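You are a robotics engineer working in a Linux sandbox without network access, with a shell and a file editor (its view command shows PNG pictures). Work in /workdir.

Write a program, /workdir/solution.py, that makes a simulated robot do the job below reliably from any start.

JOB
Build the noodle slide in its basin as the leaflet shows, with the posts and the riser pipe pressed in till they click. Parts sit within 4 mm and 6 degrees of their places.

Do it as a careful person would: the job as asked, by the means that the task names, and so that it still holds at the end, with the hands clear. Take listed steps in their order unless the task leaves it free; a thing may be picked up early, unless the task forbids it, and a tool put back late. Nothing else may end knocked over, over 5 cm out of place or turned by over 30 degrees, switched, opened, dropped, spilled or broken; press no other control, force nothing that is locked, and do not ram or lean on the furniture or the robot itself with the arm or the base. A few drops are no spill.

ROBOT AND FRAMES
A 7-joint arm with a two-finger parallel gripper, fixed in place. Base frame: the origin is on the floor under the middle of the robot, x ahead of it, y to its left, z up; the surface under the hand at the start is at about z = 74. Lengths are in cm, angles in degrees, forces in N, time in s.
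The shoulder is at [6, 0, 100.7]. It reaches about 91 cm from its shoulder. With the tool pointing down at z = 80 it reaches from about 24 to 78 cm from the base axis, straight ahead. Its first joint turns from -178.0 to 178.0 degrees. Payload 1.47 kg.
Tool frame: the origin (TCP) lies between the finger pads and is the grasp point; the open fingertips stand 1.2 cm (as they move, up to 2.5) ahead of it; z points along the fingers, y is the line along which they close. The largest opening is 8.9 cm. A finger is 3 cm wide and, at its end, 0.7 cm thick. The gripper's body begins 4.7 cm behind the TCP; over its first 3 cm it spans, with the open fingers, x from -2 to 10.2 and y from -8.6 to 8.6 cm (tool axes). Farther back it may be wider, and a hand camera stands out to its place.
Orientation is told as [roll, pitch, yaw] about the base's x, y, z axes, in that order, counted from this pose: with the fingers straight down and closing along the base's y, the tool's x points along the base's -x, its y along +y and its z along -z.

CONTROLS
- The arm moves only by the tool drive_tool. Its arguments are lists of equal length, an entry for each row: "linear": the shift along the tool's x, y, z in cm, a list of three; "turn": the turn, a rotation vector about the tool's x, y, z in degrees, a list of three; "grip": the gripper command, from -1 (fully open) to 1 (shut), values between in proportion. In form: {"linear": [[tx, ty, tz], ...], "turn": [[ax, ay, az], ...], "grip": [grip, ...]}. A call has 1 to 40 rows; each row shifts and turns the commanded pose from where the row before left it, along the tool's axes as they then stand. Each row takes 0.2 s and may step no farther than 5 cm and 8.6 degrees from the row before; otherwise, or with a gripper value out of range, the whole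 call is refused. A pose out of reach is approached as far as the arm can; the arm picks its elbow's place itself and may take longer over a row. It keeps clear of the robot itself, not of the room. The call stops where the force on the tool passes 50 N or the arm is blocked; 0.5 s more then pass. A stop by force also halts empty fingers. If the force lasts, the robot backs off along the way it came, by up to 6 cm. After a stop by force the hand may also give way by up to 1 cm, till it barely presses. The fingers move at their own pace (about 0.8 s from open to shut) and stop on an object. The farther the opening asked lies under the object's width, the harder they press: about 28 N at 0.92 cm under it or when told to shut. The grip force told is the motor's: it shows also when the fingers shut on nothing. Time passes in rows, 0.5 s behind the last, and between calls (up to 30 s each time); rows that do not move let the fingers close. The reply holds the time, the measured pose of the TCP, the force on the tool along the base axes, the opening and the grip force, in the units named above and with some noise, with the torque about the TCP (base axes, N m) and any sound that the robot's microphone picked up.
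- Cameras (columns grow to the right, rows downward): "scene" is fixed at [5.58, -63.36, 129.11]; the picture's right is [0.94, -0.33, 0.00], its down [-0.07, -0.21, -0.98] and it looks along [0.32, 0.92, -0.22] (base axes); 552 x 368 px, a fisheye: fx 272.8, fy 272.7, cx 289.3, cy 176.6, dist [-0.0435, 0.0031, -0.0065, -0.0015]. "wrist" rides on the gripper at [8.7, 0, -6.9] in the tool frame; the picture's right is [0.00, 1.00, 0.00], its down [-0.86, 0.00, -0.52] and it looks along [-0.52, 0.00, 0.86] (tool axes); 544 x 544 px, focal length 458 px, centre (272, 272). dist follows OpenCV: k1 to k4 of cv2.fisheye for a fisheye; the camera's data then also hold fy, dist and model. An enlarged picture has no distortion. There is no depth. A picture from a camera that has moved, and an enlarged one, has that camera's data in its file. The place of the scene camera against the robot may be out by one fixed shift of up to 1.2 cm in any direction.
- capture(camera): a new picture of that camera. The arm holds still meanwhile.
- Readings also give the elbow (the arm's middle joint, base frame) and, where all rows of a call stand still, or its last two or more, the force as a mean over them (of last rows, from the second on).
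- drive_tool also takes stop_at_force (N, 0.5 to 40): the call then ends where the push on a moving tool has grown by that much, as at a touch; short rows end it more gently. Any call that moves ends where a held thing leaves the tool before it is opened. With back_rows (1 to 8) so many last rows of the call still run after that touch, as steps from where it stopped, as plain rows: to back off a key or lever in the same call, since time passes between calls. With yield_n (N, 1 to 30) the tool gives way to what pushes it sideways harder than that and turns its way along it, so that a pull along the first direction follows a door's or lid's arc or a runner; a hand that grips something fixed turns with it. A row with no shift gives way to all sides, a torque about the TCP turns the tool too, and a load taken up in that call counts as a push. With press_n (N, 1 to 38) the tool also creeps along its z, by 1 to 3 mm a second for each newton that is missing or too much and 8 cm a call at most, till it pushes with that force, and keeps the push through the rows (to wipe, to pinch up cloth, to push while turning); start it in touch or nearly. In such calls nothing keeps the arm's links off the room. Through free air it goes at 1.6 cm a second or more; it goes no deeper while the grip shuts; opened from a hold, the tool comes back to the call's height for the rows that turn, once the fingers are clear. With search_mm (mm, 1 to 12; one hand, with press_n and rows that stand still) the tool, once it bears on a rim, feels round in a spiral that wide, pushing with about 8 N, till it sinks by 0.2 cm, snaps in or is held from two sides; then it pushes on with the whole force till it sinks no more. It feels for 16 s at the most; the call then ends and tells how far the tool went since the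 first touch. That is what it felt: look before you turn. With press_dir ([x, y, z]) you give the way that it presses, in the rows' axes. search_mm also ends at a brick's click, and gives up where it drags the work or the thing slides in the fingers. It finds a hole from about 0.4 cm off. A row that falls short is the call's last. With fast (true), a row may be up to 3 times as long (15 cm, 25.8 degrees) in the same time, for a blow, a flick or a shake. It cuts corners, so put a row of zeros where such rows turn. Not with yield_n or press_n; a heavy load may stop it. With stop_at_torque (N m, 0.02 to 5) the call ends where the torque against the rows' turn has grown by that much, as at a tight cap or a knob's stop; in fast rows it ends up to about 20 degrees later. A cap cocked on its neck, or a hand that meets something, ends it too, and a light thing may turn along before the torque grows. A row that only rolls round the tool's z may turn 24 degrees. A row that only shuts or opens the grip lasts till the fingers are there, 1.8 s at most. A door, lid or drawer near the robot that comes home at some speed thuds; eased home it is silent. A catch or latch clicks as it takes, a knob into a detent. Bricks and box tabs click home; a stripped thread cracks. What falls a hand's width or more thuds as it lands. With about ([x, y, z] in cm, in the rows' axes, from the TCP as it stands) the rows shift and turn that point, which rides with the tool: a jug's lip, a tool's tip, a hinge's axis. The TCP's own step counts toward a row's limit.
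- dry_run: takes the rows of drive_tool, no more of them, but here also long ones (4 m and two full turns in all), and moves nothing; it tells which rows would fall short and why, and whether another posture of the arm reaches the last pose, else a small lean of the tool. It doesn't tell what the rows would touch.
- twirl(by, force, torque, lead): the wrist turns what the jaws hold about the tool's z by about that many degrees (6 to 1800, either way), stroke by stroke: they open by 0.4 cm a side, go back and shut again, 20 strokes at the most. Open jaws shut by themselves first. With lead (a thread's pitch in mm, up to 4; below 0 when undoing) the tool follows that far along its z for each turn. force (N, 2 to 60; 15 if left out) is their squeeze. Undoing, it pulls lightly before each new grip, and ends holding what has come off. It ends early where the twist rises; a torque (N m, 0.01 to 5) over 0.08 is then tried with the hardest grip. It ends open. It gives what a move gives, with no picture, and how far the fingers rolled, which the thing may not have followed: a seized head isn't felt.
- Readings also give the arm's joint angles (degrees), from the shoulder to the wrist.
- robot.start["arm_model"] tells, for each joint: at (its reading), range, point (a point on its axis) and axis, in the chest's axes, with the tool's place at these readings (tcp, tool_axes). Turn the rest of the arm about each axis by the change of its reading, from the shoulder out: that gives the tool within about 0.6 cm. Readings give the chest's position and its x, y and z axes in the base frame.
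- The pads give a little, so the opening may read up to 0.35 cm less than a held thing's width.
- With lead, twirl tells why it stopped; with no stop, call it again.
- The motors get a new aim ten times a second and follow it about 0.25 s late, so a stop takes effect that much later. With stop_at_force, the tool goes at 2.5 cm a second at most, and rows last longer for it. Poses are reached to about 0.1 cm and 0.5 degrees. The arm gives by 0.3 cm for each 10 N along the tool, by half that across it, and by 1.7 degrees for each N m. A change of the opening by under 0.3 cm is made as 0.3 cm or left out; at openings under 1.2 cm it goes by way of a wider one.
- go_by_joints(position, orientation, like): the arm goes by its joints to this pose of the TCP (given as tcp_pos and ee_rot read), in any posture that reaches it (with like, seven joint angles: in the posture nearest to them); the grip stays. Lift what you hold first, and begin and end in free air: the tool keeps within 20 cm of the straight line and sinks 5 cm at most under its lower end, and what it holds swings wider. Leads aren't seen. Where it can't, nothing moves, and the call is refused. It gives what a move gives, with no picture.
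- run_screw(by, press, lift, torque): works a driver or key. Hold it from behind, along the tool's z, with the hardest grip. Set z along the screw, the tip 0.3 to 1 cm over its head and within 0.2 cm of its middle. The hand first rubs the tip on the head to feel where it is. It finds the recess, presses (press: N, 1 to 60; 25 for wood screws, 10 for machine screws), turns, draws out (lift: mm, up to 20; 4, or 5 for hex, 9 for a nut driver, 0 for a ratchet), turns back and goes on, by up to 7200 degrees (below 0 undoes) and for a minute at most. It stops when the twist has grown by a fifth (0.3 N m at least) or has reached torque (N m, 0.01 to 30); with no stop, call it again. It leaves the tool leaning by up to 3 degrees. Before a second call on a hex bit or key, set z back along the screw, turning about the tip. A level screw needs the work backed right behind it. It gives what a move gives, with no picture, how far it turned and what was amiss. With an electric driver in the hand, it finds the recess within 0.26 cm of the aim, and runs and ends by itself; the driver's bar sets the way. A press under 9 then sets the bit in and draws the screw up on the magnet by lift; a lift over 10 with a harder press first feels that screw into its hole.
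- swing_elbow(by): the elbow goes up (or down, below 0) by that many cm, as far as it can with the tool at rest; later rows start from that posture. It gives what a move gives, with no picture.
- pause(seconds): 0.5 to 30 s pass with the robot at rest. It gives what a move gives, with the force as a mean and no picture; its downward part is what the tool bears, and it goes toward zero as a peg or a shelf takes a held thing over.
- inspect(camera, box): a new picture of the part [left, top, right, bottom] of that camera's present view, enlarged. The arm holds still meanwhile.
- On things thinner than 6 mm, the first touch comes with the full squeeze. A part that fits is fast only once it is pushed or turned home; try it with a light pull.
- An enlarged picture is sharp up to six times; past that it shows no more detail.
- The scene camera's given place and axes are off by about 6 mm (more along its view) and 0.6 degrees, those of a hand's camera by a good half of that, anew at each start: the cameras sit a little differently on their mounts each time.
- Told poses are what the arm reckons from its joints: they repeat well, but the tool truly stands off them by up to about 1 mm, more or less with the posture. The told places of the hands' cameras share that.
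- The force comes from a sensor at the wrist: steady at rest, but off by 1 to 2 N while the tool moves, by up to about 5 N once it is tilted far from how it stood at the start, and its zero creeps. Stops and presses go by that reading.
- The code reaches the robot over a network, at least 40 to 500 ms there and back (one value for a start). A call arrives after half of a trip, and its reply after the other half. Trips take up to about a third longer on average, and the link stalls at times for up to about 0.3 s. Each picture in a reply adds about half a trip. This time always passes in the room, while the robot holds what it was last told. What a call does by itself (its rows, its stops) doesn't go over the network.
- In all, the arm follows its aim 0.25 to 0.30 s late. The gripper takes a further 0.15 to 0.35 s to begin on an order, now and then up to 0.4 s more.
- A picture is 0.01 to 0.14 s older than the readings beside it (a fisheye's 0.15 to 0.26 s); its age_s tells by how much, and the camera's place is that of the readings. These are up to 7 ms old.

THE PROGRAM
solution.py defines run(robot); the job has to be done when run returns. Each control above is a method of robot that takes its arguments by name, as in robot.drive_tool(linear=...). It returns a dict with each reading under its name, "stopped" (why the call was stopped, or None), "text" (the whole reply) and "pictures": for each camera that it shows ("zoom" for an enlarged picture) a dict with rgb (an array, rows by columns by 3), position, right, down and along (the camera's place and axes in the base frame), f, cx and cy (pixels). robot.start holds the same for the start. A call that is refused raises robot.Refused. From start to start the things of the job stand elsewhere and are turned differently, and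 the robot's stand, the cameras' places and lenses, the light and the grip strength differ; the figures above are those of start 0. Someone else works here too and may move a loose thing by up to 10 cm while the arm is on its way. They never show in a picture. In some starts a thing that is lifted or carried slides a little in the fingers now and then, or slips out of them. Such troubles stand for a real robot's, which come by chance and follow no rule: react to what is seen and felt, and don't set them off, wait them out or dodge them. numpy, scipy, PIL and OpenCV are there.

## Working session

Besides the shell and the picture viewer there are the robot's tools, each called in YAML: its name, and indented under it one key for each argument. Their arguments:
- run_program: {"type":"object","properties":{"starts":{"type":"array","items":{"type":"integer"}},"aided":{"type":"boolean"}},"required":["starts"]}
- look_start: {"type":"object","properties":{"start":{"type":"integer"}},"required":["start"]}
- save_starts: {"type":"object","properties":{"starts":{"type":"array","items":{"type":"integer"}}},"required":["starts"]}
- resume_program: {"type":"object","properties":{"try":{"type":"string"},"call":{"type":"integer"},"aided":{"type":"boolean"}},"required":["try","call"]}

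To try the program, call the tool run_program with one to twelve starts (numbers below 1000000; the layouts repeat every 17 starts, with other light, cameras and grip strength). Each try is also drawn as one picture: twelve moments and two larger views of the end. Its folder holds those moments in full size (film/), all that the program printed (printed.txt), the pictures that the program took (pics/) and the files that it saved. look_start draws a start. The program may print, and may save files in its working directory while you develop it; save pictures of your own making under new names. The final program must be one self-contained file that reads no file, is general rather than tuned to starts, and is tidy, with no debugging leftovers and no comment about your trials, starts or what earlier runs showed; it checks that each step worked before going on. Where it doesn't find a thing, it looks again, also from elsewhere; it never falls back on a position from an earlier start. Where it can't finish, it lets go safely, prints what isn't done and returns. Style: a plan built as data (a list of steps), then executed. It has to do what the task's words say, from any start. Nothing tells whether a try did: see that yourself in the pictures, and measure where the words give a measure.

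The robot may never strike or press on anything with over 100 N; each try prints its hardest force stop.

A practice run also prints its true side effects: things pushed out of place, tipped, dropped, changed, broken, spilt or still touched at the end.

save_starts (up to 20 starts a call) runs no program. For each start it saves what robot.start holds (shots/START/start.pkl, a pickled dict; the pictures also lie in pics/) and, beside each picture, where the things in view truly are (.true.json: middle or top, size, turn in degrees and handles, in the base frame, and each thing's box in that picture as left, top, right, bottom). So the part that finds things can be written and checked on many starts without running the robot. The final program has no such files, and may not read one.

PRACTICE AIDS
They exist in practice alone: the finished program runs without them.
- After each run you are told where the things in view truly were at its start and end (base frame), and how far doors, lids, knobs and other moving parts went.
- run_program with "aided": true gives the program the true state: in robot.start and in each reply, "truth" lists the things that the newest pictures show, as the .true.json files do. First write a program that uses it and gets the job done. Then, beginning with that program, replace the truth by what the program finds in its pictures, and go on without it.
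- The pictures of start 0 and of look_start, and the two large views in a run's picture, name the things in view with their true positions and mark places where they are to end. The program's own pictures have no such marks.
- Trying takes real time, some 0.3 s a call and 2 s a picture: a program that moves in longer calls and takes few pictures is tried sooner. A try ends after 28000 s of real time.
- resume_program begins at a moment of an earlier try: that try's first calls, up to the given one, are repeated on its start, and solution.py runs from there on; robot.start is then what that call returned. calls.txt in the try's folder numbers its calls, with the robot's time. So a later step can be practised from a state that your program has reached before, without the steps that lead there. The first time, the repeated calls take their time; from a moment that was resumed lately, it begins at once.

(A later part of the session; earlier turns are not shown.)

```bash
cd /workdir; cat src/g_hand.py src/h_builder.py src/i_plan.py src/j_run.py
```

```text
# ---------------------------------------------------------------- moving the hand

class Trouble(Exception):
    """Something did not go as planned."""


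class Hand:
    """The robot's controls in terms of poses."""
    FLIP, WIDEST = np.diag([-1.0, 1, -1]), 8.89

    def __init__(self, robot):
        self.robot, self.reading, self.grip, self.clicks = robot, robot.start, -1.0, 0

    @property
    def pose(self):
        turn = Rotation.from_euler("xyz", self.reading["ee_rot"], degrees=True).as_matrix()
        return pose(self.reading["tcp_pos"], turn @ self.FLIP)

    @property
    def opening(self):
        return self.reading["gripper_width"]

    @property
    def empty(self):
        return self.opening < 0.15

    @property
    def joints(self):
        return np.array(self.reading["joint angles"])

    def call(self, control, **arguments):
        """Runs a control and listens for clicks; tells whether it ran to its end."""
        try:
            self.reading = getattr(self.robot, control)(**arguments)
        except self.robot.Refused as refusal:
            log("refused", control, str(refusal)[:200])
            return False
        self.clicks += bool(re.search(r"heard:.*(snap|click)", self.reading["text"]))
        if "left the tool" in (self.reading["stopped"] or ""):
            raise Trouble("it slipped out of the fingers")
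        return not self.reading["stopped"]

    def drive(self, rows, **options):
        return all(self.call("drive_tool", linear=some[:, :3].tolist(), turn=some[:, 3:].tolist(),
                             grip=[self.grip] * len(some), **options)
                   for some in np.split(np.array(rows), range(40, len(rows), 40)))

    def follow(self, poses, pace=4.6, **options):
        """Leads the tool through these poses, by at most this many cm a row; tells whether it came to their end."""
        here, rows = self.pose, []
        for there in poses:
            distance, degrees = apart(here, there)
            count = int(max(distance / pace, degrees / 8.3)) + 1
            step = untwist(inv(here) @ there) / count
            for _ in range(count):
                rows.append(step)
                step = np.r_[step[:3] @ twist(step)[:3, :3], step[3:]]
            here = there
        return self.drive(rows, **options)

    def move(self, poses, pace=4.6, **options):
        """Follows poses that should be free of any touch."""
        if not self.follow(poses, pace, **options) or apart(self.pose, poses[-1])[0] > 1:
            raise Trouble("the hand was held up on its way")

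    def settle(self, goal):
        for _ in range(2):
            distance, degrees = apart(self.pose, goal)
            if distance > 0.04 or degrees > 0.25:
                self.follow([goal], 1)

    def press(self, force, **options):
        """Pushes straight down."""
        self.drive(np.zeros((8, 6)), press_n=force, press_dir=(-self.pose[2, :3]).tolist(), **options)

    def open_to(self, width):
        self.grip = float(np.clip(1 - 2 * width / self.WIDEST, -1, 1))
        if abs(self.opening - width) > 0.15:
            self.drive(np.zeros((1, 6)))

    def repose(self, goal, joints):
        """Goes to a pose by the joints, into the given posture; tells whether it could."""
        orientation = Rotation.from_matrix(goal[:3, :3] @ self.FLIP).as_euler("xyz", degrees=True)
        self.call("go_by_joints", position=goal[:3, 3].tolist(), orientation=orientation.tolist(), like=joints.tolist())
        return apart(self.pose, goal)[0] < 1

    def picture(self, optics):
        return View(self.robot.capture(camera="wrist")["pictures"]["wrist"], self.pose, self.opening, optics)


# ---------------------------------------------------------------- doing the steps

SURVEY = [(38, -28, 18), (64, -28, 30), (66, 0, 36), (66, 28, 36), (62, 54, 32), (38, 54, 20), (38, 26, 15), (38, 0, 15)]
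ATTEMPTS = 14
TOUCH, LIGHT_PUSH, FIRM_PUSH = 4, 10, 32


class Builder:
    """Finds, takes, fits and checks the parts."""

    def __init__(self, robot):
        self.hand, self.arm, self.world = Hand(robot), Arm(robot.start), World()
        first = View(robot.start["pictures"]["wrist"], self.hand.pose, self.hand.opening, self.world.optics)
        self.planner = Planner(self.arm, self.world, inv(self.hand.pose) @ first.told)
        self.held, self.done, self.stance = None, {}, Stance(opening=WIDE_OPEN)
        self.survey_turns = cycle((0, 70, -70))

    @property
    def basin(self):
        return self.world.one("basin")

    def loose(self):
        return [thing for thing in self.world.things if thing.kind not in FIXTURES and thing not in self.done.values()]

    # ------------------------------------------------------------ getting about

    def unfold(self):
        """Leaves the start's posture for the one that the planner works with."""
        here = self.hand.pose
        self.hand.follow([shift(z=max(0, TABLE + 34 - here[2, 3])) @ here])
        ahead = heading(here[:3, 3] - self.arm.shoulder)
        for reach, height in ((42, 36), (46, 40), (38, 42)):
            goal = pose(self.arm.shoulder * [1, 1, 0]) @ about(Z, ahead) @ shift(reach, 0, TABLE + height) @ DOWN
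            if self.hand.repose(goal, self.arm.inverse(goal)[0]):
                return
        raise Trouble("the arm does not unfold")

    def travel(self, goal, all_the_way=False):
        """Brings the hand to a place straight over the goal, or on to the goal itself."""
        hand = self.hand
        points = hand_points(round(hand.opening, 1))
        if self.held:
            points = np.r_[points, apply(self.held.local, self.held.shape.cloud)]
        route = self.planner.route(hand.pose, goal, points, self.planner.terrain(self.held))
        if route is None:
            raise Trouble("there is no clear way")
        kept = [route[0]]
        for here, ahead in zip(route[1:], route[2:]):
            distance, degrees = apart(kept[-1], ahead)
            if distance > 4.4 or degrees > 8:
                kept.append(here)
        hand.move(kept + [route[-1]] + [goal] * all_the_way)
        if abs(hand.joints[2]) > 25:
            log("elbow", hand.joints)
            hand.call("swing_elbow", by=15)
            log("elbow now", hand.joints)

    def back_off(self, rise):
        """Opens the hand as its stance allows, and leaves the way it came."""
        hand = self.hand
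        hand.open_to(self.stance.opening)
        out = hand.pose @ shift(z=-self.stance.slide)
        self.stance = Stance(opening=self.stance.opening)
        hand.follow([out, shift(z=rise) @ out], 1.2)

    # ------------------------------------------------------------ looking

    def look(self):
        return self.hand.picture(self.world.optics)

    def look_at(self, target, distance, near, **options):
        for farther in (0, 6, 14):
            viewpoint = self.planner.viewpoint(target, distance + farther, near, **options)
            if viewpoint is not None:
                self.travel(viewpoint, True)
                return self.look()
        raise Trouble("there is no place to look from")

    def facing(self, target, turn=0):
        return about(Z, heading(target - self.arm.shoulder) + turn) @ DOWN

    def look_around(self, target, distance):
        return [self.look_at(target, distance, self.facing(target, turn)) for turn in (-90, 0, 90)]

    def survey(self):
        views, turn = [], next(self.survey_turns)
        for x, y, lean in SURVEY:
            near = about(Z, heading(np.array([x, y]) - self.arm.shoulder[:2]) / 2 + turn) @ DOWN
            views.append(self.look_at(np.array([x, y, TABLE]), 52, near, leans=(lean,)))
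        return views

    def find_everything(self):
        """Surveys the table, learns the camera from the basin, and finds the other things."""
        world, views = self.world, []
        self.unfold()
        while self.basin is None:
            if len(views) >= 3 * len(SURVEY):
                raise Trouble("the basin is not to be seen")
            views += self.survey()
            world.balance_white(views)
            world.find(views, ["basin"])
        middle = self.basin.middle
        views.append(self.look_at(middle + (28, 0, 8), 52, self.facing(middle), leans=(50, 60)))
        world.find(views, ["leaflet"])
        close = [self.look_at(middle, 38, self.facing(middle, turn), leans=(lean,))
                 for turn, lean in ((-100, 9), (0, -4), (100, 9))]
        world.balance_white(close)
        world.calibrate(views[-2:-1] + close)
        world.measure_table(views)
        world.find(views + close, world.missing())
        log("missing", world.missing(), world.optics.mount, world.table)
        if world.missing():
            self.search()

    def take_stock(self, views):
        """Finds the missing things in these views, and notes which of the known ones have moved."""
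        world = self.world
        world.find(views, world.missing(), np.inf)
        missing = world.missing()
        world.review(views, [*world.all("rack"), *world.all("leaflet"), *self.loose()])
        self.check(views, [step for step in self.done if not step.clicks])
        if world.missing() != missing:
            world.find(views, world.missing(), np.inf)
        for view in views: dev_picture(self, view)

    def search(self):
        """Looks for what is missing: round where it was last seen, all over the table, and in the rack and the basin."""
        world = self.world
        self.hand.open_to(WIDE_OPEN)
        for spot in world.lost[:2]:
            if world.missing():
                self.take_stock(self.look_around(np.r_[spot[:2], TABLE + 2], 48))
        if world.missing():
            self.take_stock(self.survey())
        for holder in world.all("rack") + [self.basin]:
            if world.missing():
                self.take_stock(self.look_around(holder.middle, 36))
        world.lost.clear()
        log("searched", world.missing())

    def sight(self, part):
        """Takes a close look at a part and its neighbours; from two sides, if it doesn't stand upright."""
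        stance = min(self.planner.takings(part, self.planner.terrain(part)), key=lambda stance: stance.cost)
        near = self.facing(part.middle) if stance.tool is None else stance.tool
        aside = -70 * np.sign(wrap(heading(near[:3, 0]) - heading(part.middle - self.arm.shoulder)) + 1e-6)
        views = [self.look_at(part.middle, 22 + 1.1 * part.shape.radius, about(Z, turn) @ near)
                 for turn in ((aside, 0) if part.tilt > 4 else (0,))]
        seen = self.world.update(part, views)
        if not seen and part in self.world.things:
            self.world.forget(part)
        self.world.review(views, [*self.world.all("rack"), *(thing for thing in self.loose() if thing is not part)])
        for view in views: dev_picture(self, view)
        if self.world.lost:
            raise Trouble("things are not where they were")

    def sight_held(self, view):
        """Finds how the part sits in the fingers."""
        part, world = self.held, self.world
        pinch = self.hand.pose @ shift(z=fingertip(self.hand.opening) - 1)
        moved, proof = world.refit(part, [view], (0.25, 0.08, 0.3, 0.7, 3, 1), (0.5,), pinch)
        if proof.score < CONVINCING:
            log("held poor", proof)
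            for turn in (0, -20, 20, -40, 40):
                swung = Thing(part.kind, pinch @ about(Y, turn) @ inv(pinch) @ part.pose)
                swung = fit(swung, [view], world.others(part), (1, 0.2, 1, 4, 12, 6), (1.5, 0.5), pinch)
                rival = evidence(swung, [view], world.others(part))
                if rival.score > proof.score + 0.06:
                    moved, proof = swung, rival
        log("held", untwist(inv(pinch) @ moved.pose @ inv(part.pose) @ pinch), proof, truth=moved)
        if proof.seen > 0.3 and proof.score < 0.3:
            dev_picture(self, view)
            raise Trouble(f"the {part.kind} is not seen in the fingers")
        part.move_to(moved.pose)

    def sight_seat(self, view, step):
        """The pose in which the step's part is to end, from how the basin and the part's support stand now."""
        world, basin = self.world, self.basin
        if evidence(basin, [view], world.others(basin)).seen:
            moved, proof = world.refit(basin, [view], (0.5, 0.5, 0, 0, 0, 2), (1.0, 0.4))
            log("basin", untwist(inv(basin.pose) @ moved.pose)[[0, 1, 5]], proof, truth=moved)
            basin.move_to(moved.pose)
        place = basin.pose @ step.place
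        for support in world.all(step.support):
            moved, proof = world.refit(support, [view], (0.2, 0.2, 0, 0.7, 0.7, 0), (0.4,))
            top = support.shape.high * Z
            log("support", apply(moved.pose, top) - apply(support.pose, top), proof, truth=moved)
            if proof.score > BELIEVABLE:
                place = pose(apply(moved.pose, top) - apply(support.pose, top)) @ place
        return place

    def check(self, views, steps):
        """Takes those steps as undone whose parts these views show out of place."""
        for step in steps:
            part = self.done[step]
            before = evidence(part, views, self.world.others(part))
            if before.seen < 0.4:
                continue
            moved, proof = self.world.refit(part, views, (0.5, 0.5, 0.15 * len(views), 4, 4, 4))
            log("check", part.kind, untwist(inv(part.pose) @ moved.pose), before, proof, truth=part)
            if proof.score < 0.25:
                self.world.forget(self.done.pop(step))
            elif proof.score > before.score + 0.08 and not same_pose(moved, part, 0.42, 6):
                self.done.pop(step).move_to(moved.pose)

    # ------------------------------------------------------------ handling

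    def take(self, part, way):
        """Comes down on the part, makes sure that it is still there, grips it and lifts it."""
        hand, tool, back = self.hand, way.stance.tool, shift(z=-way.stance.slide)
        hand.open_to(way.stance.opening)
        self.stance = Stance(opening=way.stance.opening)
        self.travel(tool @ back)
        tips = apply(tool @ back, hand_points(way.stance.opening)[:100])[:, 2].min()
        over = shift(z=max(part.cloud[:, 2].max() + 1.5 - tips, 0))
        self.planner.failed.append(tool)
        hand.move([over @ tool @ back], 1, stop_at_force=TOUCH + 1)
        view, was = self.look(), Thing(part.kind, part.pose)
        self.world.update(part, [view])
        dev_picture(self, view)
        if part not in self.world.things or not same_pose(part, was, 0.6, 6):
            self.planner.failed.pop()
            raise Trouble(f"the {part.kind} is not where it was")
        tool = part.pose @ inv(was.pose) @ tool
        hand.move([over @ tool @ back, tool @ back], 0.4, stop_at_force=TOUCH)
        self.stance = way.stance
        if way.stance.slide:
            hand.move([tool], 0.3, stop_at_force=TOUCH)
        hand.settle(tool)
        hand.open_to(0)
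        log("gripped", part.kind, way.grip.width, hand.reading["text"])
        if hand.empty or abs(hand.opening - way.grip.width) > 0.5:
            raise Trouble(f"the fingers missed the {part.kind}")
        self.planner.failed.pop()
        self.stance = Stance(opening=way.stance.opening)
        self.held, part.on, part.local = part, hand, inv(hand.pose) @ tool @ inv(way.grip.tool)
        hand.move([shift(z=3.5) @ hand.pose], 0.8)

    def aligned(self, place, like):
        """The tool's pose that brings the held part to the place; a round part turns as little as it can."""
        part = self.held
        if part.kind in ROUND:
            turn = (like @ part.local)[:3, :3]
            place = pose(place[:3, 3], Rotation.align_vectors([place[:3, 2]], [turn[:, 2]])[0].as_matrix() @ turn)
        return place @ inv(part.local)

    def line_up(self, tool, place, step):
        """Brings the held part to just over its place, by two looks; gives the tool's pose for the part in place."""
        hand, planned = self.hand, tool
        over = shift(z=0.8 + (step.depth if step else 0))
        for _ in range(2):
            view = self.look()
            if step:
                place = self.sight_seat(view, step)
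            self.sight_held(view)
            dev_picture(self, view)
            tool = self.aligned(place, tool)
            if apart(tool, planned)[1] > 8 and not self.planner.allows(tool, hand.opening, self.held):
                raise Trouble(f"the {self.held.kind} has turned too far in the fingers")
            level = shift(z=max(hand.pose[2, 3] - tool[2, 3], over[2, 3]))
            hand.move([level @ tool, over @ tool], 0.5, stop_at_force=TOUCH + 1)
        hand.settle(over @ tool)
        return tool

    def seat(self, tool, step):
        """Lowers the held part into its seat, feeling for it if need be; tells whether it went all the way in."""
        hand = self.hand
        hand.follow([shift(z=-0.7) @ tool], 0.13, stop_at_force=TOUCH)
        log("lowered", (hand.pose - tool)[:3, 3], hand.reading["text"])
        if hand.pose[2, 3] - tool[2, 3] > (0.6 if step.clicks else 0.3):
            hand.press(FIRM_PUSH if step.clicks else LIGHT_PUSH, search_mm=4)
            log("searched", (hand.pose - tool)[:3, 3], hand.reading["text"])
        return -0.62 - step.clicks < hand.pose[2, 3] - tool[2, 3] < (0.6 if step.clicks else 0.36)

    def click_in(self, clicks):
        """Presses the held rod till it clicks; without a click, a light pull tells whether it is fast."""
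        hand = self.hand
        for force in (FIRM_PUSH, FIRM_PUSH + 5):
            if hand.clicks == clicks:
                hand.press(force)
                log("pressed", hand.pose[2, 3], hand.reading["text"])
        if hand.clicks > clicks:
            return True
        fast = not hand.follow([shift(z=1.2) @ hand.pose], 0.1, stop_at_force=TOUCH + 1)
        log("pulled", fast, hand.pose[2, 3], hand.reading["text"])
        hand.press(FIRM_PUSH if fast else TOUCH)
        return fast

    def let_go(self, place, on=None):
        part, self.held = self.held, None
        part.on = on
        part.move_to(place)
        self.back_off(5.5)

    def put(self, way, step):
        """Carries the held part to its seat or, with no step, to its resting place, and leaves it there."""
        hand, part = self.hand, self.held
        stance = self.planner.stances(part.kind, way.place, [way.grip], self.planner.terrain(part))[0]
        if stance.tool is None:
            raise Trouble(f"there is no room to put the {part.kind} down")
        tool, clicks = stance.tool, hand.clicks
        self.travel(tool)
        if step is None:
            tool = self.line_up(tool, way.place, step)
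            hand.follow([shift(z=-0.7) @ tool], 0.13, stop_at_force=TOUCH - 1)
            log("laid", (hand.pose - tool)[:3, 3], hand.reading["text"])
            self.stance = stance
            return self.let_go(tool @ part.local)
        for _ in range(3):
            tool = self.line_up(tool, way.place, step)
            if self.seat(tool, step) or hand.clicks > clicks:
                break
            hand.move([shift(z=step.depth + 3) @ tool], 0.5)
        else:
            raise Trouble(f"the {part.kind} does not go into its seat")
        fast = not step.clicks or self.click_in(clicks)
        self.stance = stance
        self.let_go(self.basin.pose @ step.place, self.basin)
        if not fast:
            if not part.sure:
                part.move_to(part.end_for_end)
            part.sure = not part.sure
            raise Trouble(f"the {part.kind} does not click")
        self.done[step], view = part, self.look()
        if not step.clicks:
            self.check([view], [step])
        dev_picture(self, view)

    def set_down(self):
        """Lays what the hand holds on free table, just as it hangs, to be found and taken anew."""
        hand, part = self.hand, self.held
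        tool = self.planner.parking(part, hand.pose)
        if tool is not None:
            self.travel(shift(z=5) @ tool)
        hand.follow([shift(z=TABLE - hand.pose[2, 3]) @ hand.pose], 0.3, stop_at_force=TOUCH)
        self.stance = Stance(opening=min(hand.opening + 3, WIDE_OPEN))
        self.let_go(part.pose)
        self.world.forget(part)

    def recover(self):
        """Gets the hand empty and clear after any trouble."""
        hand = self.hand
        try:
            hand.call("pause", seconds=1.5)
            if self.held and not hand.empty:
                hand.follow([shift(z=5) @ hand.pose], 0.8)
                self.set_down()
        except Trouble:
            hand.call("pause", seconds=1.5)
        if self.held and not hand.empty:
            hand.follow([shift(z=TABLE - hand.pose[2, 3]) @ hand.pose], 0.3, stop_at_force=TOUCH)
        if self.held:
            self.world.forget(self.held)
        self.held = None
        self.back_off(np.clip(TABLE + 22 - hand.pose[2, 3], 2, 16))

    # ------------------------------------------------------------ following the plan

    def choose(self, kind):
        """The loose part of this kind that is easiest to take; one that lies in the basin comes first."""
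        parts = [thing for thing in self.loose() if thing.kind == kind]
        if not parts:
            raise Trouble(f"no {kind} is to be seen")
        inside = [part for part in parts if (abs(apply(inv(self.basin.pose), part.middle)) < self.basin.shape.high)[:2].all()]
        parts = inside or parts
        return parts[0] if len(parts) == 1 else min(
            parts, key=lambda part: costs_of(self.planner.takings(part, self.planner.terrain(part))).min())

    def make_room(self, part):
        """Moves the nearest loose thing that can be taken away from a part that cannot."""
        gaps = {other: cKDTree(other.cloud).query(part.cloud)[0].min() for other in self.loose() if other is not part}
        for other in sorted((other for other in gaps if gaps[other] < 9), key=gaps.get):
            self.sight(other)
            way = self.planner.transfer(other, None)
            if np.isfinite(way.cost):
                self.take(other, way)
                return self.put(way, None)
        self.world.forget(part)
        raise Trouble(f"there is no way to take the {part.kind}")

    def advance(self, step):
        """Brings a part to the step's place, or one move nearer to it."""
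        if self.world.lost or all(thing.kind != step.kind for thing in self.loose()):
            return self.search()
        part, goal = self.choose(step.kind), self.basin.pose @ step.place
        self.sight(part)
        if not step.clicks and same_pose(part, Thing(part.kind, goal), 0.3, 4):
            self.done[step], part.on, part.local = part, self.basin, step.place
            return
        way = self.planner.transfer(part, goal)
        if not np.isfinite(way.cost):
            return self.make_room(part)
        log("STEP", step.kind, way.cost, way.grip.width, round(angle(-way.stance.tool[:3, 2], Z)), "goal" if way.place is goal else f"stage {angle(way.place[:3, 2], Z):.0f}")
        self.take(part, way)
        self.put(way, step if way.place is goal else None)

    def follow(self, plan):
        """Does the steps in their order, and again those that turn out undone, till a last look finds all in place."""
        attempts = Counter()
        while True:
            step = next((step for step in plan if step not in self.done), None)
            attempts[step] += 1
            if attempts[step] > ATTEMPTS:
                raise Trouble("too many attempts")
            try:
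                if step:
                    self.advance(step)
                else:
                    views = self.look_around(self.basin.middle + 6 * Z, 46)
                    self.world.update(self.basin, views)
                    self.check(views, [step for step in plan if not step.clicks])
                    for view in views: dev_picture(self, view)
                    if len(self.done) == len(plan):
                        return
            except Trouble as trouble:
                print(f"Trying again: {trouble}.")
                log("TROUBLE", str(trouble), self.hand.reading["text"])
                self.recover()


# ---------------------------------------------------------------- the plan

@dataclass(eq=False)
class Step:
    """One part to fit: its number in the leaflet, its pose in the basin's axes, and how deep it sinks into its seat.

    support names the part that it stands on, where that has play.
    """
    number: int
    kind: str
    place: np.ndarray
    depth: float
    clicks: bool = False
    support: str = None


def chute_place(posts, yaw):
    middle = np.mean(POST_SOCKETS[posts], 0)
    return shift(*middle, FLOOR + SHAPES[posts + " post"].high[2] - CHUTE_SEAT) @ about(Z, yaw)


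CHUTE_SEAT, RISER_SEAT, SPOUT_SEAT = 1.2, 1.65, 1.8
RISER_FOOT = FLOOR + SHAPES["pump"].high[2] - RISER_SEAT
SPOUT_FOOT = RISER_FOOT + SHAPES["riser"].high[2] - SPOUT_SEAT

PLAN = [
    Step(2, "strainer", shift(*STRAINER_RING, FLOOR), 0.6),
    Step(2, "screen", shift(*PUMP_RING, FLOOR), 0.9),
    Step(3, "pump", shift(*PUMP_RING, FLOOR), 3.6),
    *[Step(4, "dish", shift(*at, 3.6), 0.6) for at in DISH_HOLDERS],
    *[Step(5, "short post", shift(*at, FLOOR), 2.4, clicks=True) for at in POST_SOCKETS["short"]],
    *[Step(6, "medium post", shift(*at, FLOOR), 2.4, clicks=True) for at in POST_SOCKETS["medium"]],
    Step(7, "riser", shift(*PUMP_RING, RISER_FOOT), RISER_SEAT, clicks=True, support="pump"),
    *[Step(7, "tall post", shift(*at, FLOOR), 2.4, clicks=True) for at in POST_SOCKETS["tall"]],
    Step(8, "long chute", chute_place("short", 180), CHUTE_SEAT),
    Step(9, "short chute", chute_place("medium", -90), CHUTE_SEAT),
    Step(10, "long chute", chute_place("tall", 0), CHUTE_SEAT),
    Step(11, "spout", shift(*PUMP_RING, SPOUT_FOOT), SPOUT_SEAT, support="riser"),
]


def run(robot):
    builder = Builder(robot)
    try:
        builder.find_everything()
        builder.follow(PLAN)
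    except Trouble as trouble:
        print(f"Stopping: {trouble}.")
        builder.recover()
    undone = [f"step {step.number} ({step.kind})" for step in PLAN if step not in builder.done]
    print("Not done: " + ", ".join(undone) if undone else "The noodle slide is built.")
```

```bash
cd /workdir; cat src/a_base.py src/b_arm.py src/f_planner.py
```

```text
"""Builds the noodle slide: finds the parts with the wrist camera and fits them in the leaflet's order.

Lengths are in cm, angles in degrees, forces in N. A pose is a 4 x 4 matrix.
"""
import re
from collections import Counter
from dataclasses import dataclass, field
from functools import lru_cache
from itertools import cycle, product

import cv2
import numpy as np
from scipy.optimize import least_squares
from scipy.spatial import cKDTree
from scipy.spatial.transform import Rotation

TABLE = 74.0
X, Y, Z = np.eye(3)
inv, norm = np.linalg.inv, np.linalg.norm


# ---------------------------------------------------------------- poses

def spin(axis, degrees):
    turn, along = np.radians(degrees)[..., None, None], np.outer(axis, axis)
    return along + np.cos(turn) * (np.eye(3) - along) + np.sin(turn) * np.cross(np.eye(3), axis)


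def pose(place=(0, 0, 0), turn=np.eye(3)):
    T = np.eye(4)
    T[:3, :3], T[:3, 3] = turn, place
    return T


def shift(x=0.0, y=0.0, z=0.0):
    return pose((x, y, z))


def about(axis, degrees):
    return pose(turn=spin(axis, degrees))


def twist(six):
    return pose(six[:3], Rotation.from_rotvec(six[3:], degrees=True).as_matrix())


def untwist(T):
    return np.r_[T[:3, 3], Rotation.from_matrix(T[:3, :3]).as_rotvec(degrees=True)]


def apply(T, points):
    return points @ T[:3, :3].T + T[:3, 3]


def apart(A, B):
    """The distance and the angle between two poses."""
    six = untwist(inv(A) @ B)
    return norm(six[:3]), norm(six[3:])


def angle(a, b):
    return np.degrees(np.arctan2(norm(np.cross(a, b)), np.dot(a, b)))


def heading(vector):
    return np.degrees(np.arctan2(vector[..., 1], vector[..., 0]))


def wrap(degrees):
    return (degrees + 180) % 360 - 180


# ---------------------------------------------------------------- the arm's kinematics

class Arm:
    """Kinematics from the robot's own arm model, for postures with the elbow up and the third joint at zero."""
    LOW = np.array([-150, -75, -1, 14, -115, -70, -158])
    HIGH = np.array([150, 105, 1, 175, 115, 160, 158])

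    def __init__(self, start):
        model, chest = start["arm_model"], np.array(start["chest position"])
        self.points, self.axes = np.array(model["point"]) + chest, np.array(model["axis"])
        self.axes /= norm(self.axes, axis=1)[:, None]
        self.tool = pose(model["tcp"] + chest, Rotation.from_matrix(np.transpose(model["tool_axes"])).as_matrix())
        self.tool, self.points, self.axes = (part[0] for part in self.forward(-np.array(model["at"])))
        self.shoulder = self.points[1]

    def forward(self, joints):
        """The tool's poses, and each joint's point and axis, for rows of joint angles."""
        joints = np.atleast_2d(joints)
        T, points, axes = np.tile(np.eye(4), (len(joints), 1, 1)), [], []
        for point, axis, turn in zip(self.points, self.axes, joints.T):
            points.append(T[:, :3, :3] @ point + T[:, :3, 3])
            axes.append(T[:, :3, :3] @ axis)
            T[:, :3, :3] = T[:, :3, :3] @ spin(axis, turn)
            T[:, :3, 3] = points[-1] - T[:, :3, :3] @ point
        return T @ self.tool, np.stack(points, 1), np.stack(axes, 1)

    def _with_last_joint(self, poses, q7):
        """The joints that bring the wrist where q7 puts it, how far they miss being square, and the reach left."""
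        moved = poses @ inv(self.tool)
        hand = moved[:, :3, :3] @ spin(self.axes[6], -q7)
        wrist = (moved[:, :3, :3] @ self.points[6] + moved[:, :3, 3]
                 + hand @ (self.points[5] - self.points[6]) - self.shoulder)
        upper, fore = (complex(v[2], v[0]) for v in (self.points[3] - self.shoulder, self.points[5] - self.points[3]))
        span = wrist[:, 2] + 1j * np.hypot(wrist[:, 0], wrist[:, 1])
        cosine = (abs(span) ** 2 + abs(upper) ** 2 - abs(fore) ** 2) / (2 * abs(span) * abs(upper))
        elbow = abs(upper) * np.exp(1j * (np.angle(span) - np.arccos(np.clip(cosine, -1, 1))))
        q1, q2 = heading(wrist), np.angle(elbow / upper, deg=True)
        q4 = (np.angle((span - elbow) / fore, deg=True) - q2 + 90) % 360 - 90
        rest = (spin(Z, q1) @ spin(Y, q2 + q4)).transpose(0, 2, 1) @ hand
        q5 = np.degrees(np.arctan2(-rest[:, 0, 1], rest[:, 1, 1]))
        q6 = np.degrees(np.arctan2(-rest[:, 2, 0], rest[:, 2, 2]))
        return np.c_[q1, q2, 0 * q1, q4, q5, q6, q7], rest[:, 2, 1], abs(upper) + abs(fore) - abs(span)

    def inverse(self, poses):
        """Joint angles for each pose; NaN where it is out of easy reach."""
        poses, grid = np.reshape(poses, (-1, 4, 4)), np.linspace(-180, 180, 31)
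        miss = self._with_last_joint(np.repeat(poses, len(grid), 0), np.tile(grid, len(poses)))[1]
        miss = miss.reshape(len(poses), len(grid))
        which, at = np.nonzero(miss[:, :-1] * miss[:, 1:] <= 0)
        low, high, at_low = grid[at], grid[at + 1], miss[which, at]
        for _ in range(10):
            joints, miss, slack = self._with_last_joint(poses[which], (low + high) / 2)
            beyond = miss * at_low > 0
            low, high = np.where(beyond, joints[:, 6], low), np.where(beyond, high, joints[:, 6])
        good = np.flatnonzero((slack > 0.6) & (joints > self.LOW).all(1) & (joints < self.HIGH).all(1))
        good = good[np.argsort(-abs(joints[good, 4]))]
        found = np.full((len(poses), 7), np.nan)
        found[which[good]] = joints[good]
        return found



# ---------------------------------------------------------------- room to move

DOWN = np.diag([1.0, -1, -1, 1])
MARGINS = (0, 0.25, 0.5, 1, 2, 3)
CROWDING = np.array([np.inf, 9, 4, 1.6, 0.6, 0.2, 0])
GAPS = {0.4: 2.2, 0.7: 0.8, 1.2: 0, 1.7: 0.1}
WIDE_OPEN = 8.8
CRUISE = TABLE + 9
DETOUR = 6


@lru_cache(None)
def hand_points(opening):
    """Points all over the hand in tool axes, the foremost first."""
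    boxes, found = hand_boxes(opening), []
    for box, step in zip(boxes, 3 * [0.5] + len(boxes) * [1.2]):
        lines = [np.linspace(a, b, int(np.ceil((b - a) / step)) + 1) for a, b in zip(box[:3], box[3:])]
        grid = np.stack(np.meshgrid(*lines), -1).reshape(-1, 1, 3)
        buried = ((grid > boxes[:, :3] + 0.01) & (grid < boxes[:, 3:] - 0.01)).all(2).any(1)
        found.append(grid[~buried & (grid[:, 0, 1] >= 0), 0])
    points = np.concatenate(found + [half * [1, -1, 1] for half in found])
    return points[np.argsort(-points[:, 2])]


def in_the_way(points, opening, margin):
    """Whether the hand, coming along its z, meets any of these points in tool axes."""
    boxes, (x, y, z) = hand_boxes(opening), points.T[..., None]
    return ((x > boxes[:, 0] - margin) & (x < boxes[:, 3] + margin) & (abs(y) > boxes[:, 1] - margin)
            & (abs(y) < boxes[:, 4] + margin) & (z < boxes[:, 5] + margin)).any()


class Terrain:
    """The heights of all that stands on the table, widened by each of the margins.

    Whatever is above it can go straight up without touching anything.
    """
    CELL, CORNER, SIZE = 0.25, np.array([-20, -90]), np.array([520, 760])

    def __init__(self, things, arm, margins=MARGINS):
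        self.arm, heights = arm, np.zeros(self.SIZE, np.float32)
        for thing in things:
            points = apply(thing.pose, np.r_[thing.shape.points, thing.shape.corners])
            np.maximum.at(heights.reshape(-1), self.cells(points), (points[:, 2] - TABLE).astype(np.float32))
        heights = cv2.morphologyEx(heights, cv2.MORPH_CLOSE, np.ones((3, 3)))
        foot = np.unravel_index(self.cells(arm.shoulder), self.SIZE)
        cv2.circle(heights, (int(foot[1]), int(foot[0])), int(7 / self.CELL), arm.shoulder[2] - TABLE, -1)
        self.layers = []
        for margin in margins:
            disc = cv2.getStructuringElement(cv2.MORPH_ELLIPSE, 2 * (2 * int(margin / self.CELL) + 1,))
            raised = heights + (heights > 1.2) * np.float32(0.6 * margin)
            self.layers.append(cv2.dilate(raised, disc).ravel() + TABLE + 0.12)

    def cells(self, points):
        index = np.clip(((points[..., :2] - self.CORNER) / self.CELL).astype(int), 0, self.SIZE - 1)
        return index[..., 0] * self.SIZE[1] + index[..., 1]

    def above(self, points):
        """For each set of points, how many of the margins it keeps."""
        cells = self.cells(points)
        return sum((points[..., 2] > layer[cells]).all(-1) for layer in self.layers)

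    def room(self, poses, points):
        """For each pose, how many of the margins these points keep."""
        room = np.full(len(poses), len(MARGINS))
        for some in np.array_split(points, len(points) // 300 + 1):
            alive = np.flatnonzero(room)
            placed = some @ poses[alive, :3, :3].transpose(0, 2, 1) + poses[alive, None, :3, 3]
            room[alive] = np.minimum(room[alive], self.above(placed))
        return room

    def room_for_arm(self, joints):
        """For each posture, how many of the margins the forearm and the wrist keep."""
        pivots = self.arm.forward(joints)[1]
        spine = np.concatenate([np.linspace(pivots[:, 5], pivots[:, k], 8, axis=1)[:, :6] for k in (3, 6)], 1)
        belly = lathe([(0, -6.5), (3.5, -5.5), (6, -2.5)])[:, :-1:2].reshape(-1, 3)
        return self.above((spine[:, :, None] + belly).reshape(len(joints), spine.shape[1] * len(belly), 3))


# ---------------------------------------------------------------- ways to hold the things

@dataclass
class Hold:
    """A line on a part that the pads can bear on, and spots on it to put between them.

    The pads close along the frame's y.
    """
    width: float
    line: tuple
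    spots: list
    cost: float = 0.0
    frame: np.ndarray = field(default_factory=pose)


def round_hold(width, low, high, *heights, radius=0.0, cost=0.0):
    return Hold(width, ((0, radius, low), (0, radius, high)), [(0, radius, z) for z in heights], cost)


def rod_hold(width, length):
    heights = [0.9, 1.6] + [length / 2 - 1.5] * (length > 8)
    return round_hold(width, 0.2, length - 0.2, *heights, *(length - height for height in heights))


def chute_holds(half, feet, rim):
    """Across the rim, also rolled with one pad on the belly; and, for a chute that has tipped, by a wall or a foot."""
    def lengthwise(width, middle, x, roll, cost):
        frame = about(Y, 4 * (roll != 0)) @ about(X, roll)
        ends = [apply(frame, np.array(middle)) + (at, 0, rim - 0.07 * at - 0.2) for at in (-half, half, x)]
        return Hold(width, ends[:2], ends[2:], cost, frame)

    holds = []
    for x, roll in product((0, -2, 2, -4.3, 4.3), (0, -18, 18, -32, 32)):
        far, low = 2.4 * np.cos(np.radians(roll)), 2.4 * abs(np.sin(np.radians(roll)))
        holds.append(lengthwise(2.4 + far, (0, np.sign(roll) * (far - 2.4) / 2, -low), x, roll,
                                0.2 * abs(x) + 0.15 * abs(roll)))
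    holds += [lengthwise(0.45, (0, -side * 2.19, 0.2), x, 20 * side, 9) for x in (0, -4.3, 4.3) for side in (-1, 1)]
    return holds + [Hold(2.86, ((x, -0.6, 0.7), (x, 0.6, 0.7)), [(x, 0, 0.7)], 6, about(Z, 90)) for x in (-feet, feet)]


HOLDS = {
    "strainer": [round_hold(0.6, 2.9, 4.4, 3.85, radius=4.2), round_hold(6.44, 0, 1.05, 0.2, -0.3, cost=5)],
    "screen": [round_hold(5.54, 0, 3.6, 2.4, 2.9), round_hold(0.85, 0, 3.6, 2.6, radius=2.35, cost=2)],
    "pump": [round_hold(2.5, 5.45, 7.3, 6.65), round_hold(4.74, 0.2, 5.2, 4.7, 3.0)],
    "dish": [round_hold(4.5, 1.4, 3.2, 2.3, 1.6), round_hold(1.05, 1.4, 3.2, 2.5, radius=1.72, cost=4)],
    "short post": [rod_hold(2.0, 5.5), Hold(5.5, ((0, -0.8, 2.75), (0, 0.8, 2.75)), [(0, 0, 2.75)], 2, about(X, 90))],
    "medium post": [rod_hold(2.0, 10.5)],
    "tall post": [rod_hold(2.0, 15.0)],
    "riser": [rod_hold(1.6, 16.8)],
    "long chute": chute_holds(11.27, 5.5, 4.69),
    "short chute": chute_holds(8.0, 3.4, 4.55),
    "spout": [round_hold(2.6, 0, 3.4, 2.2), Hold(1.6, ((1.3, 0, 2.7), (4.9, 0, 2.7)), [(3.2, 0, 2.7)], 3),
              Hold(6.25, ((1.83, 0, 0.5), (1.83, 0, 3.4)), [(1.83, 0, 2.7), (1.83, 0, 1.6)], 4, about(Z, 90))],
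}
PAD_SPOTS = [(0, 0.8), (0, 1.5), (0.95, 0.55), (-0.95, 0.55)]
CORNER_SPOTS = [(1.1, 0.4), (-1.1, 0.4)]


@dataclass
class Grip:
    """The tool's pose in the axes of the part that it holds."""
    tool: np.ndarray
    width: float
    cost: float = 0.0


@lru_cache
def grips(kind):
    found, pad_spots = [], PAD_SPOTS + CORNER_SPOTS * (kind == "riser")
    for hold in HOLDS[kind]:
        line, tip = np.linspace(*hold.line, 100), fingertip(hold.width)
        for spot, side, lean, (aside, depth) in product(hold.spots, (0, 180), range(-180, 180, 15), pad_spots):
            if kind in ROUND and (side and not hold.spots[0][1] or lean and hold.frame[2, 1]):
                continue
            tool = pose(spot) @ hold.frame @ about(Z, side) @ about(Y, lean) @ DOWN @ shift(-aside, 0, depth - tip)
            x, _, z = apply(inv(tool), line).T
            bearing = ((abs(x) < 1.5) & (z < tip) & (z > tip - 4)).mean() * norm(line[-1] - line[0])
            ends_unseen = kind in CHUTES and x.max() > 7.3
            if bearing > 0.7 and not in_the_way(apply(inv(tool), SHAPES[kind].cloud), hold.width, -0.16):
                cost = hold.cost + 3 / min(bearing, 3) + abs(aside) + 0.3 * (depth < 1) + 3 * ends_unseen
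                found.append(Grip(tool, hold.width, cost))
    return found


@dataclass
class Stance:
    """Where the hand takes or leaves a part, what speaks against it, and how far it opens there.

    The hand comes straight down, but for the last bit, the slide, which goes along its own z.
    """
    cost: float = np.inf
    tool: np.ndarray = None
    opening: float = 0.0
    slide: float = 0.0


@dataclass
class Transfer:
    """One move of a part: the grip, the stance to take it in, and the place where it is to go."""
    cost: float
    grip: Grip
    stance: Stance
    place: np.ndarray


def costs_of(options):
    return np.array([option.cost for option in options])


class Planner:
    """Chooses grips, viewpoints and paths that are in reach and clear of the known things."""

    def __init__(self, arm, world, camera):
        self.arm, self.world, self.camera, self.failed = arm, world, camera, []

    def terrain(self, without=None):
        return Terrain(self.world.others(without), self.arm)

    def posture_costs(self, tools, around):
        """What speaks against the arm's posture for each pose of the tool."""
        lean = np.degrees(np.arccos(np.clip(-tools[:, 2, 2], -1, 1)))
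        tried = np.flatnonzero((lean < 68) & (abs(tools[:, 2, 1]) < 0.88))
        joints = self.arm.inverse(tools[tried])
        tried, joints = (part[np.isfinite(joints).all(1)] for part in (tried, joints))
        rises = np.isfinite(self.arm.inverse(shift(z=9) @ tools[tried])).all(1)
        costs, joints, tried = np.full(len(tools), np.inf), joints[rises], tried[rises]
        costs[tried] = (CROWDING[around.room_for_arm(joints)] + (lean[tried] / 40) ** 2 + 8 * tools[tried, 2, 1] ** 2
                        + (joints[:, 4] / 80) ** 2 + (joints[:, 6] / 170) ** 4)
        for tool in self.failed:
            costs += 5 * ((norm((tools - tool)[:, :3, 3], axis=1) < 1.5) & (abs(tools - tool)[:, :3, :3].max((1, 2)) < 0.4))
        return costs

    def stances(self, kind, place, choices, around):
        """For each grip, the best way for the hand to stand when a part of this kind is at this place."""
        if kind in ROUND:
            axis = place[:3, 2]
            place = pose(place[:3, 3]) @ about(Z, heading(axis)) @ about(Y, angle(axis, Z))
        spins = np.array([about(Z, turn) for turn in range(0, 360 if kind in ROUND else 1, 15)])
        tools = (place @ spins @ np.array([grip.tool for grip in choices])[:, None]).reshape(-1, 4, 4)
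        widths = np.repeat([grip.width for grip in choices], len(spins))
        costs, best = self.posture_costs(tools, around), [Stance() for _ in choices]
        itself, cloud = Terrain([Thing(kind, place)], self.arm, (0,)), apply(place, SHAPES[kind].cloud)
        for width in set(widths):
            alike = np.flatnonzero((widths == width) & np.isfinite(costs))
            alike = alike[around.room(tools[alike], hand_points(width)) > 0]
            for gap, tight in GAPS.items():
                opening = min(width + 2 * gap, WIDE_OPEN)
                points = hand_points(opening)
                slides = np.where(itself.room(tools[alike], points) > 0, 0, 3.5)
                entries = tools[alike].copy()
                entries[:, :3, 3] -= slides[:, None] * entries[:, :3, 2]
                room, under = around.room(tools[alike], points), slides > 0
                room[under] = np.minimum(room[under], around.room(entries[under], points)) * (itself.room(entries[under], points) > 0)
                for index, slide, cost in zip(alike, slides, costs[alike] + CROWDING[room] + tight + slides):
                    if cost < best[index // len(spins)].cost and not (
                            slide and in_the_way(apply(inv(tools[index]), cloud), opening, 0.12)):
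                        best[index // len(spins)] = Stance(cost, tools[index], opening, slide)
        return best

    def allows(self, tool, opening, part):
        """Whether the hand can stand here while it holds the part."""
        around = self.terrain(part)
        return np.isfinite(self.posture_costs(tool[None], around)[0]) and around.room(tool[None], hand_points(round(opening + 0.8, 1)))[0]

    def viewpoint(self, target, distance, near, leans=(0, 15, 30, 45)):
        """A pose of the hand, like the given one if it can be, from which the camera sees the target."""
        back = pose(-apply(self.camera, Z * distance))
        poses = np.array([pose(target) @ about(Z, yaw + heading(near[:3, 0])) @ about(Y, -lean) @ DOWN @ back
                          for yaw in range(0, 360, 20) for lean in leans])
        joints, terrain = self.arm.inverse(poses), self.terrain()
        reached = np.isfinite(joints).all(1)
        poses, joints = poses[reached], joints[reached]
        room = np.minimum(terrain.room(poses, hand_points(WIDE_OPEN)), terrain.room_for_arm(joints))
        sight = terrain.above(poses[:, None, :3, 3] + apply(self.camera, np.outer(np.arange(0, distance - 6, 0.5), Z))
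                              @ poses[:, :3, :3].transpose(0, 2, 1))
        costs = [apart(near, T)[1] + 15 * (len(MARGINS) - clear) if free >= 5 else np.inf
                 for T, free, clear in zip(poses, room, sight)]
        return poses[np.argmin(costs)] if np.isfinite(costs).any() else None

    def route(self, start, goal, points, terrain):
        """Poses that lead up from the start, across by the joints, and to a place straight over the goal."""
        ends = []
        for end in (start, goal):
            column = np.array([shift(z=rise) @ end for rise in np.arange(0, 32, 1.5)])
            joints = self.arm.inverse(column)
            reached = np.isfinite(joints).all(1)
            if not reached.any():
                return None
            column, joints = column[reached], joints[reached]
            lowest = column[:, 2, 3] + (points @ column[0, 2, :3]).min()
            merit = np.minimum(terrain.room(column, points), 5) + np.minimum(lowest - CRUISE, 0) / 3
            ends.append(joints[merit.argmax()])
        routes = []
        for hoist in (0, 3, 6, 12, 20, 30, 40):
            raised = [np.maximum(end - hoist * np.eye(7)[1], Arm.LOW) for end in ends]
            corners = [ends[0], *raised, ends[1]]
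            joints = np.concatenate([ends[:1]] + [np.linspace(a, b, int(abs(b - a).max() / 2.5) + 2)[1:]
                                                  for a, b in zip(corners, corners[1:])])
            poses = self.arm.forward(joints)[0]
            room = np.minimum(terrain.room(poses, points), terrain.room_for_arm(joints))
            lowest = poses[:, 2, 3] + (poses[:, 2, :3] @ points.T).min(1)
            routes.append((min(room.min(), 5), min(lowest.min(), CRUISE - 2) // 1, -hoist, poses))
            if routes[-1][:2] == (5, CRUISE - 2):
                break
        room, *_, poses = max(routes, key=lambda route: route[:3])
        return poses if room >= 3 else None

    def free_spots(self, part, around):
        """The two most open spots of the table within easy reach."""
        bare = (around.layers[0] < TABLE + 0.2).reshape(Terrain.SIZE).astype(np.uint8)
        spots = np.array([spot for spot in np.mgrid[20:70:2, -60:80:2].reshape(2, -1).T
                          if self.world.over_table(spot, max(part.shape.radius + 3, 9))
                          and 30 < norm(spot - self.arm.shoulder[:2]) < 62])
        gaps = cv2.distanceTransform(bare, cv2.DIST_L2, 5).ravel()[around.cells(spots)]
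        first = spots[gaps.argmax()]
        return first, spots[(gaps * (norm(spots - first, axis=1) > 15)).argmax()]

    def resting_places(self, part, around):
        """Poses in which the part could be put down on free table, and would stay."""
        turns = rest_turns(part.kind)
        if part.kind == "short post":
            turns.append(about(Y, 180))
        elif part.kind in RODS:
            turns.pop(0)
        else:
            turns = [turn for turn in turns if turn[2, 2] > min(part.pose[2, 2], 0.9) + 0.05]
        places = [shift(*spot, TABLE) @ about(Z, yaw) @ part.shape.resting(turn)
                  for spot in self.free_spots(part, around) for turn in turns
                  for yaw in range(0, 1 if part.kind in ROUND and abs(turn[2, 2]) > 0.9 else 360, 45)]
        lifted = np.array([shift(z=2) @ place for place in places])
        return [place for place, room in zip(places, around.room(lifted, part.shape.cloud)) if room >= 5]

    def parking(self, part, tool):
        """A pose of the tool that brings the held part, leaning as it does now, onto free table."""
        around = self.terrain(part)
        places = np.array([shift(*spot, TABLE) @ part.shape.resting(about(Z, yaw) @ pose(turn=part.pose[:3, :3]))
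                           for spot in self.free_spots(part, around) for yaw in range(0, 360, 30)])
        tools, lifted = places @ inv(part.pose) @ tool, shift(z=2) @ places
        points = np.r_[part.shape.cloud, apply(inv(part.pose) @ tool, hand_points(WIDE_OPEN))]
        costs = self.posture_costs(tools, around) + CROWDING[around.room(lifted, points)]
        return tools[costs.argmin()] if np.isfinite(costs).any() else None

    def takings(self, part, around):
        """For each grip, the best stance to take the part in; one with ends alike may be taken by either."""
        starts = [part.pose] if part.sure or part.tilt < 30 else [part.pose, part.end_for_end]
        return [min(stances, key=lambda stance: stance.cost)
                for stances in zip(*(self.stances(part.kind, start, grips(part.kind), around) for start in starts))]

    def transfer(self, part, goal):
        """The first move of the best way to bring the part to the goal, by resting places where one grip won't do.

        With no goal, any resting place will do.
        """
        choices, around = grips(part.kind), self.terrain(part)
        taken, own = self.takings(part, around), costs_of(choices)
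        places = [goal]
        onward = np.full((1, len(choices)), np.inf) if goal is None else costs_of(self.stances(part.kind, goal, choices, around))[None]
        if (costs_of(taken) + own + onward).min() > 2 * DETOUR and np.isfinite(costs_of(taken)).any():
            places += self.resting_places(part, around)
            there = np.reshape([costs_of(self.stances(part.kind, place, choices, around)) for place in places[1:]],
                               (-1, len(choices)))
            for _ in range(3):
                from_there = 0 if goal is None else (there + own + onward.min(0)).min(1, keepdims=True)
                onward = np.r_[onward[:1], there + DETOUR + from_there]
        costs = costs_of(taken) + own + onward
        place, grip = np.unravel_index(costs.argmin(), costs.shape)
        return Transfer(costs.min(), choices[grip], taken[grip], places[place])
```

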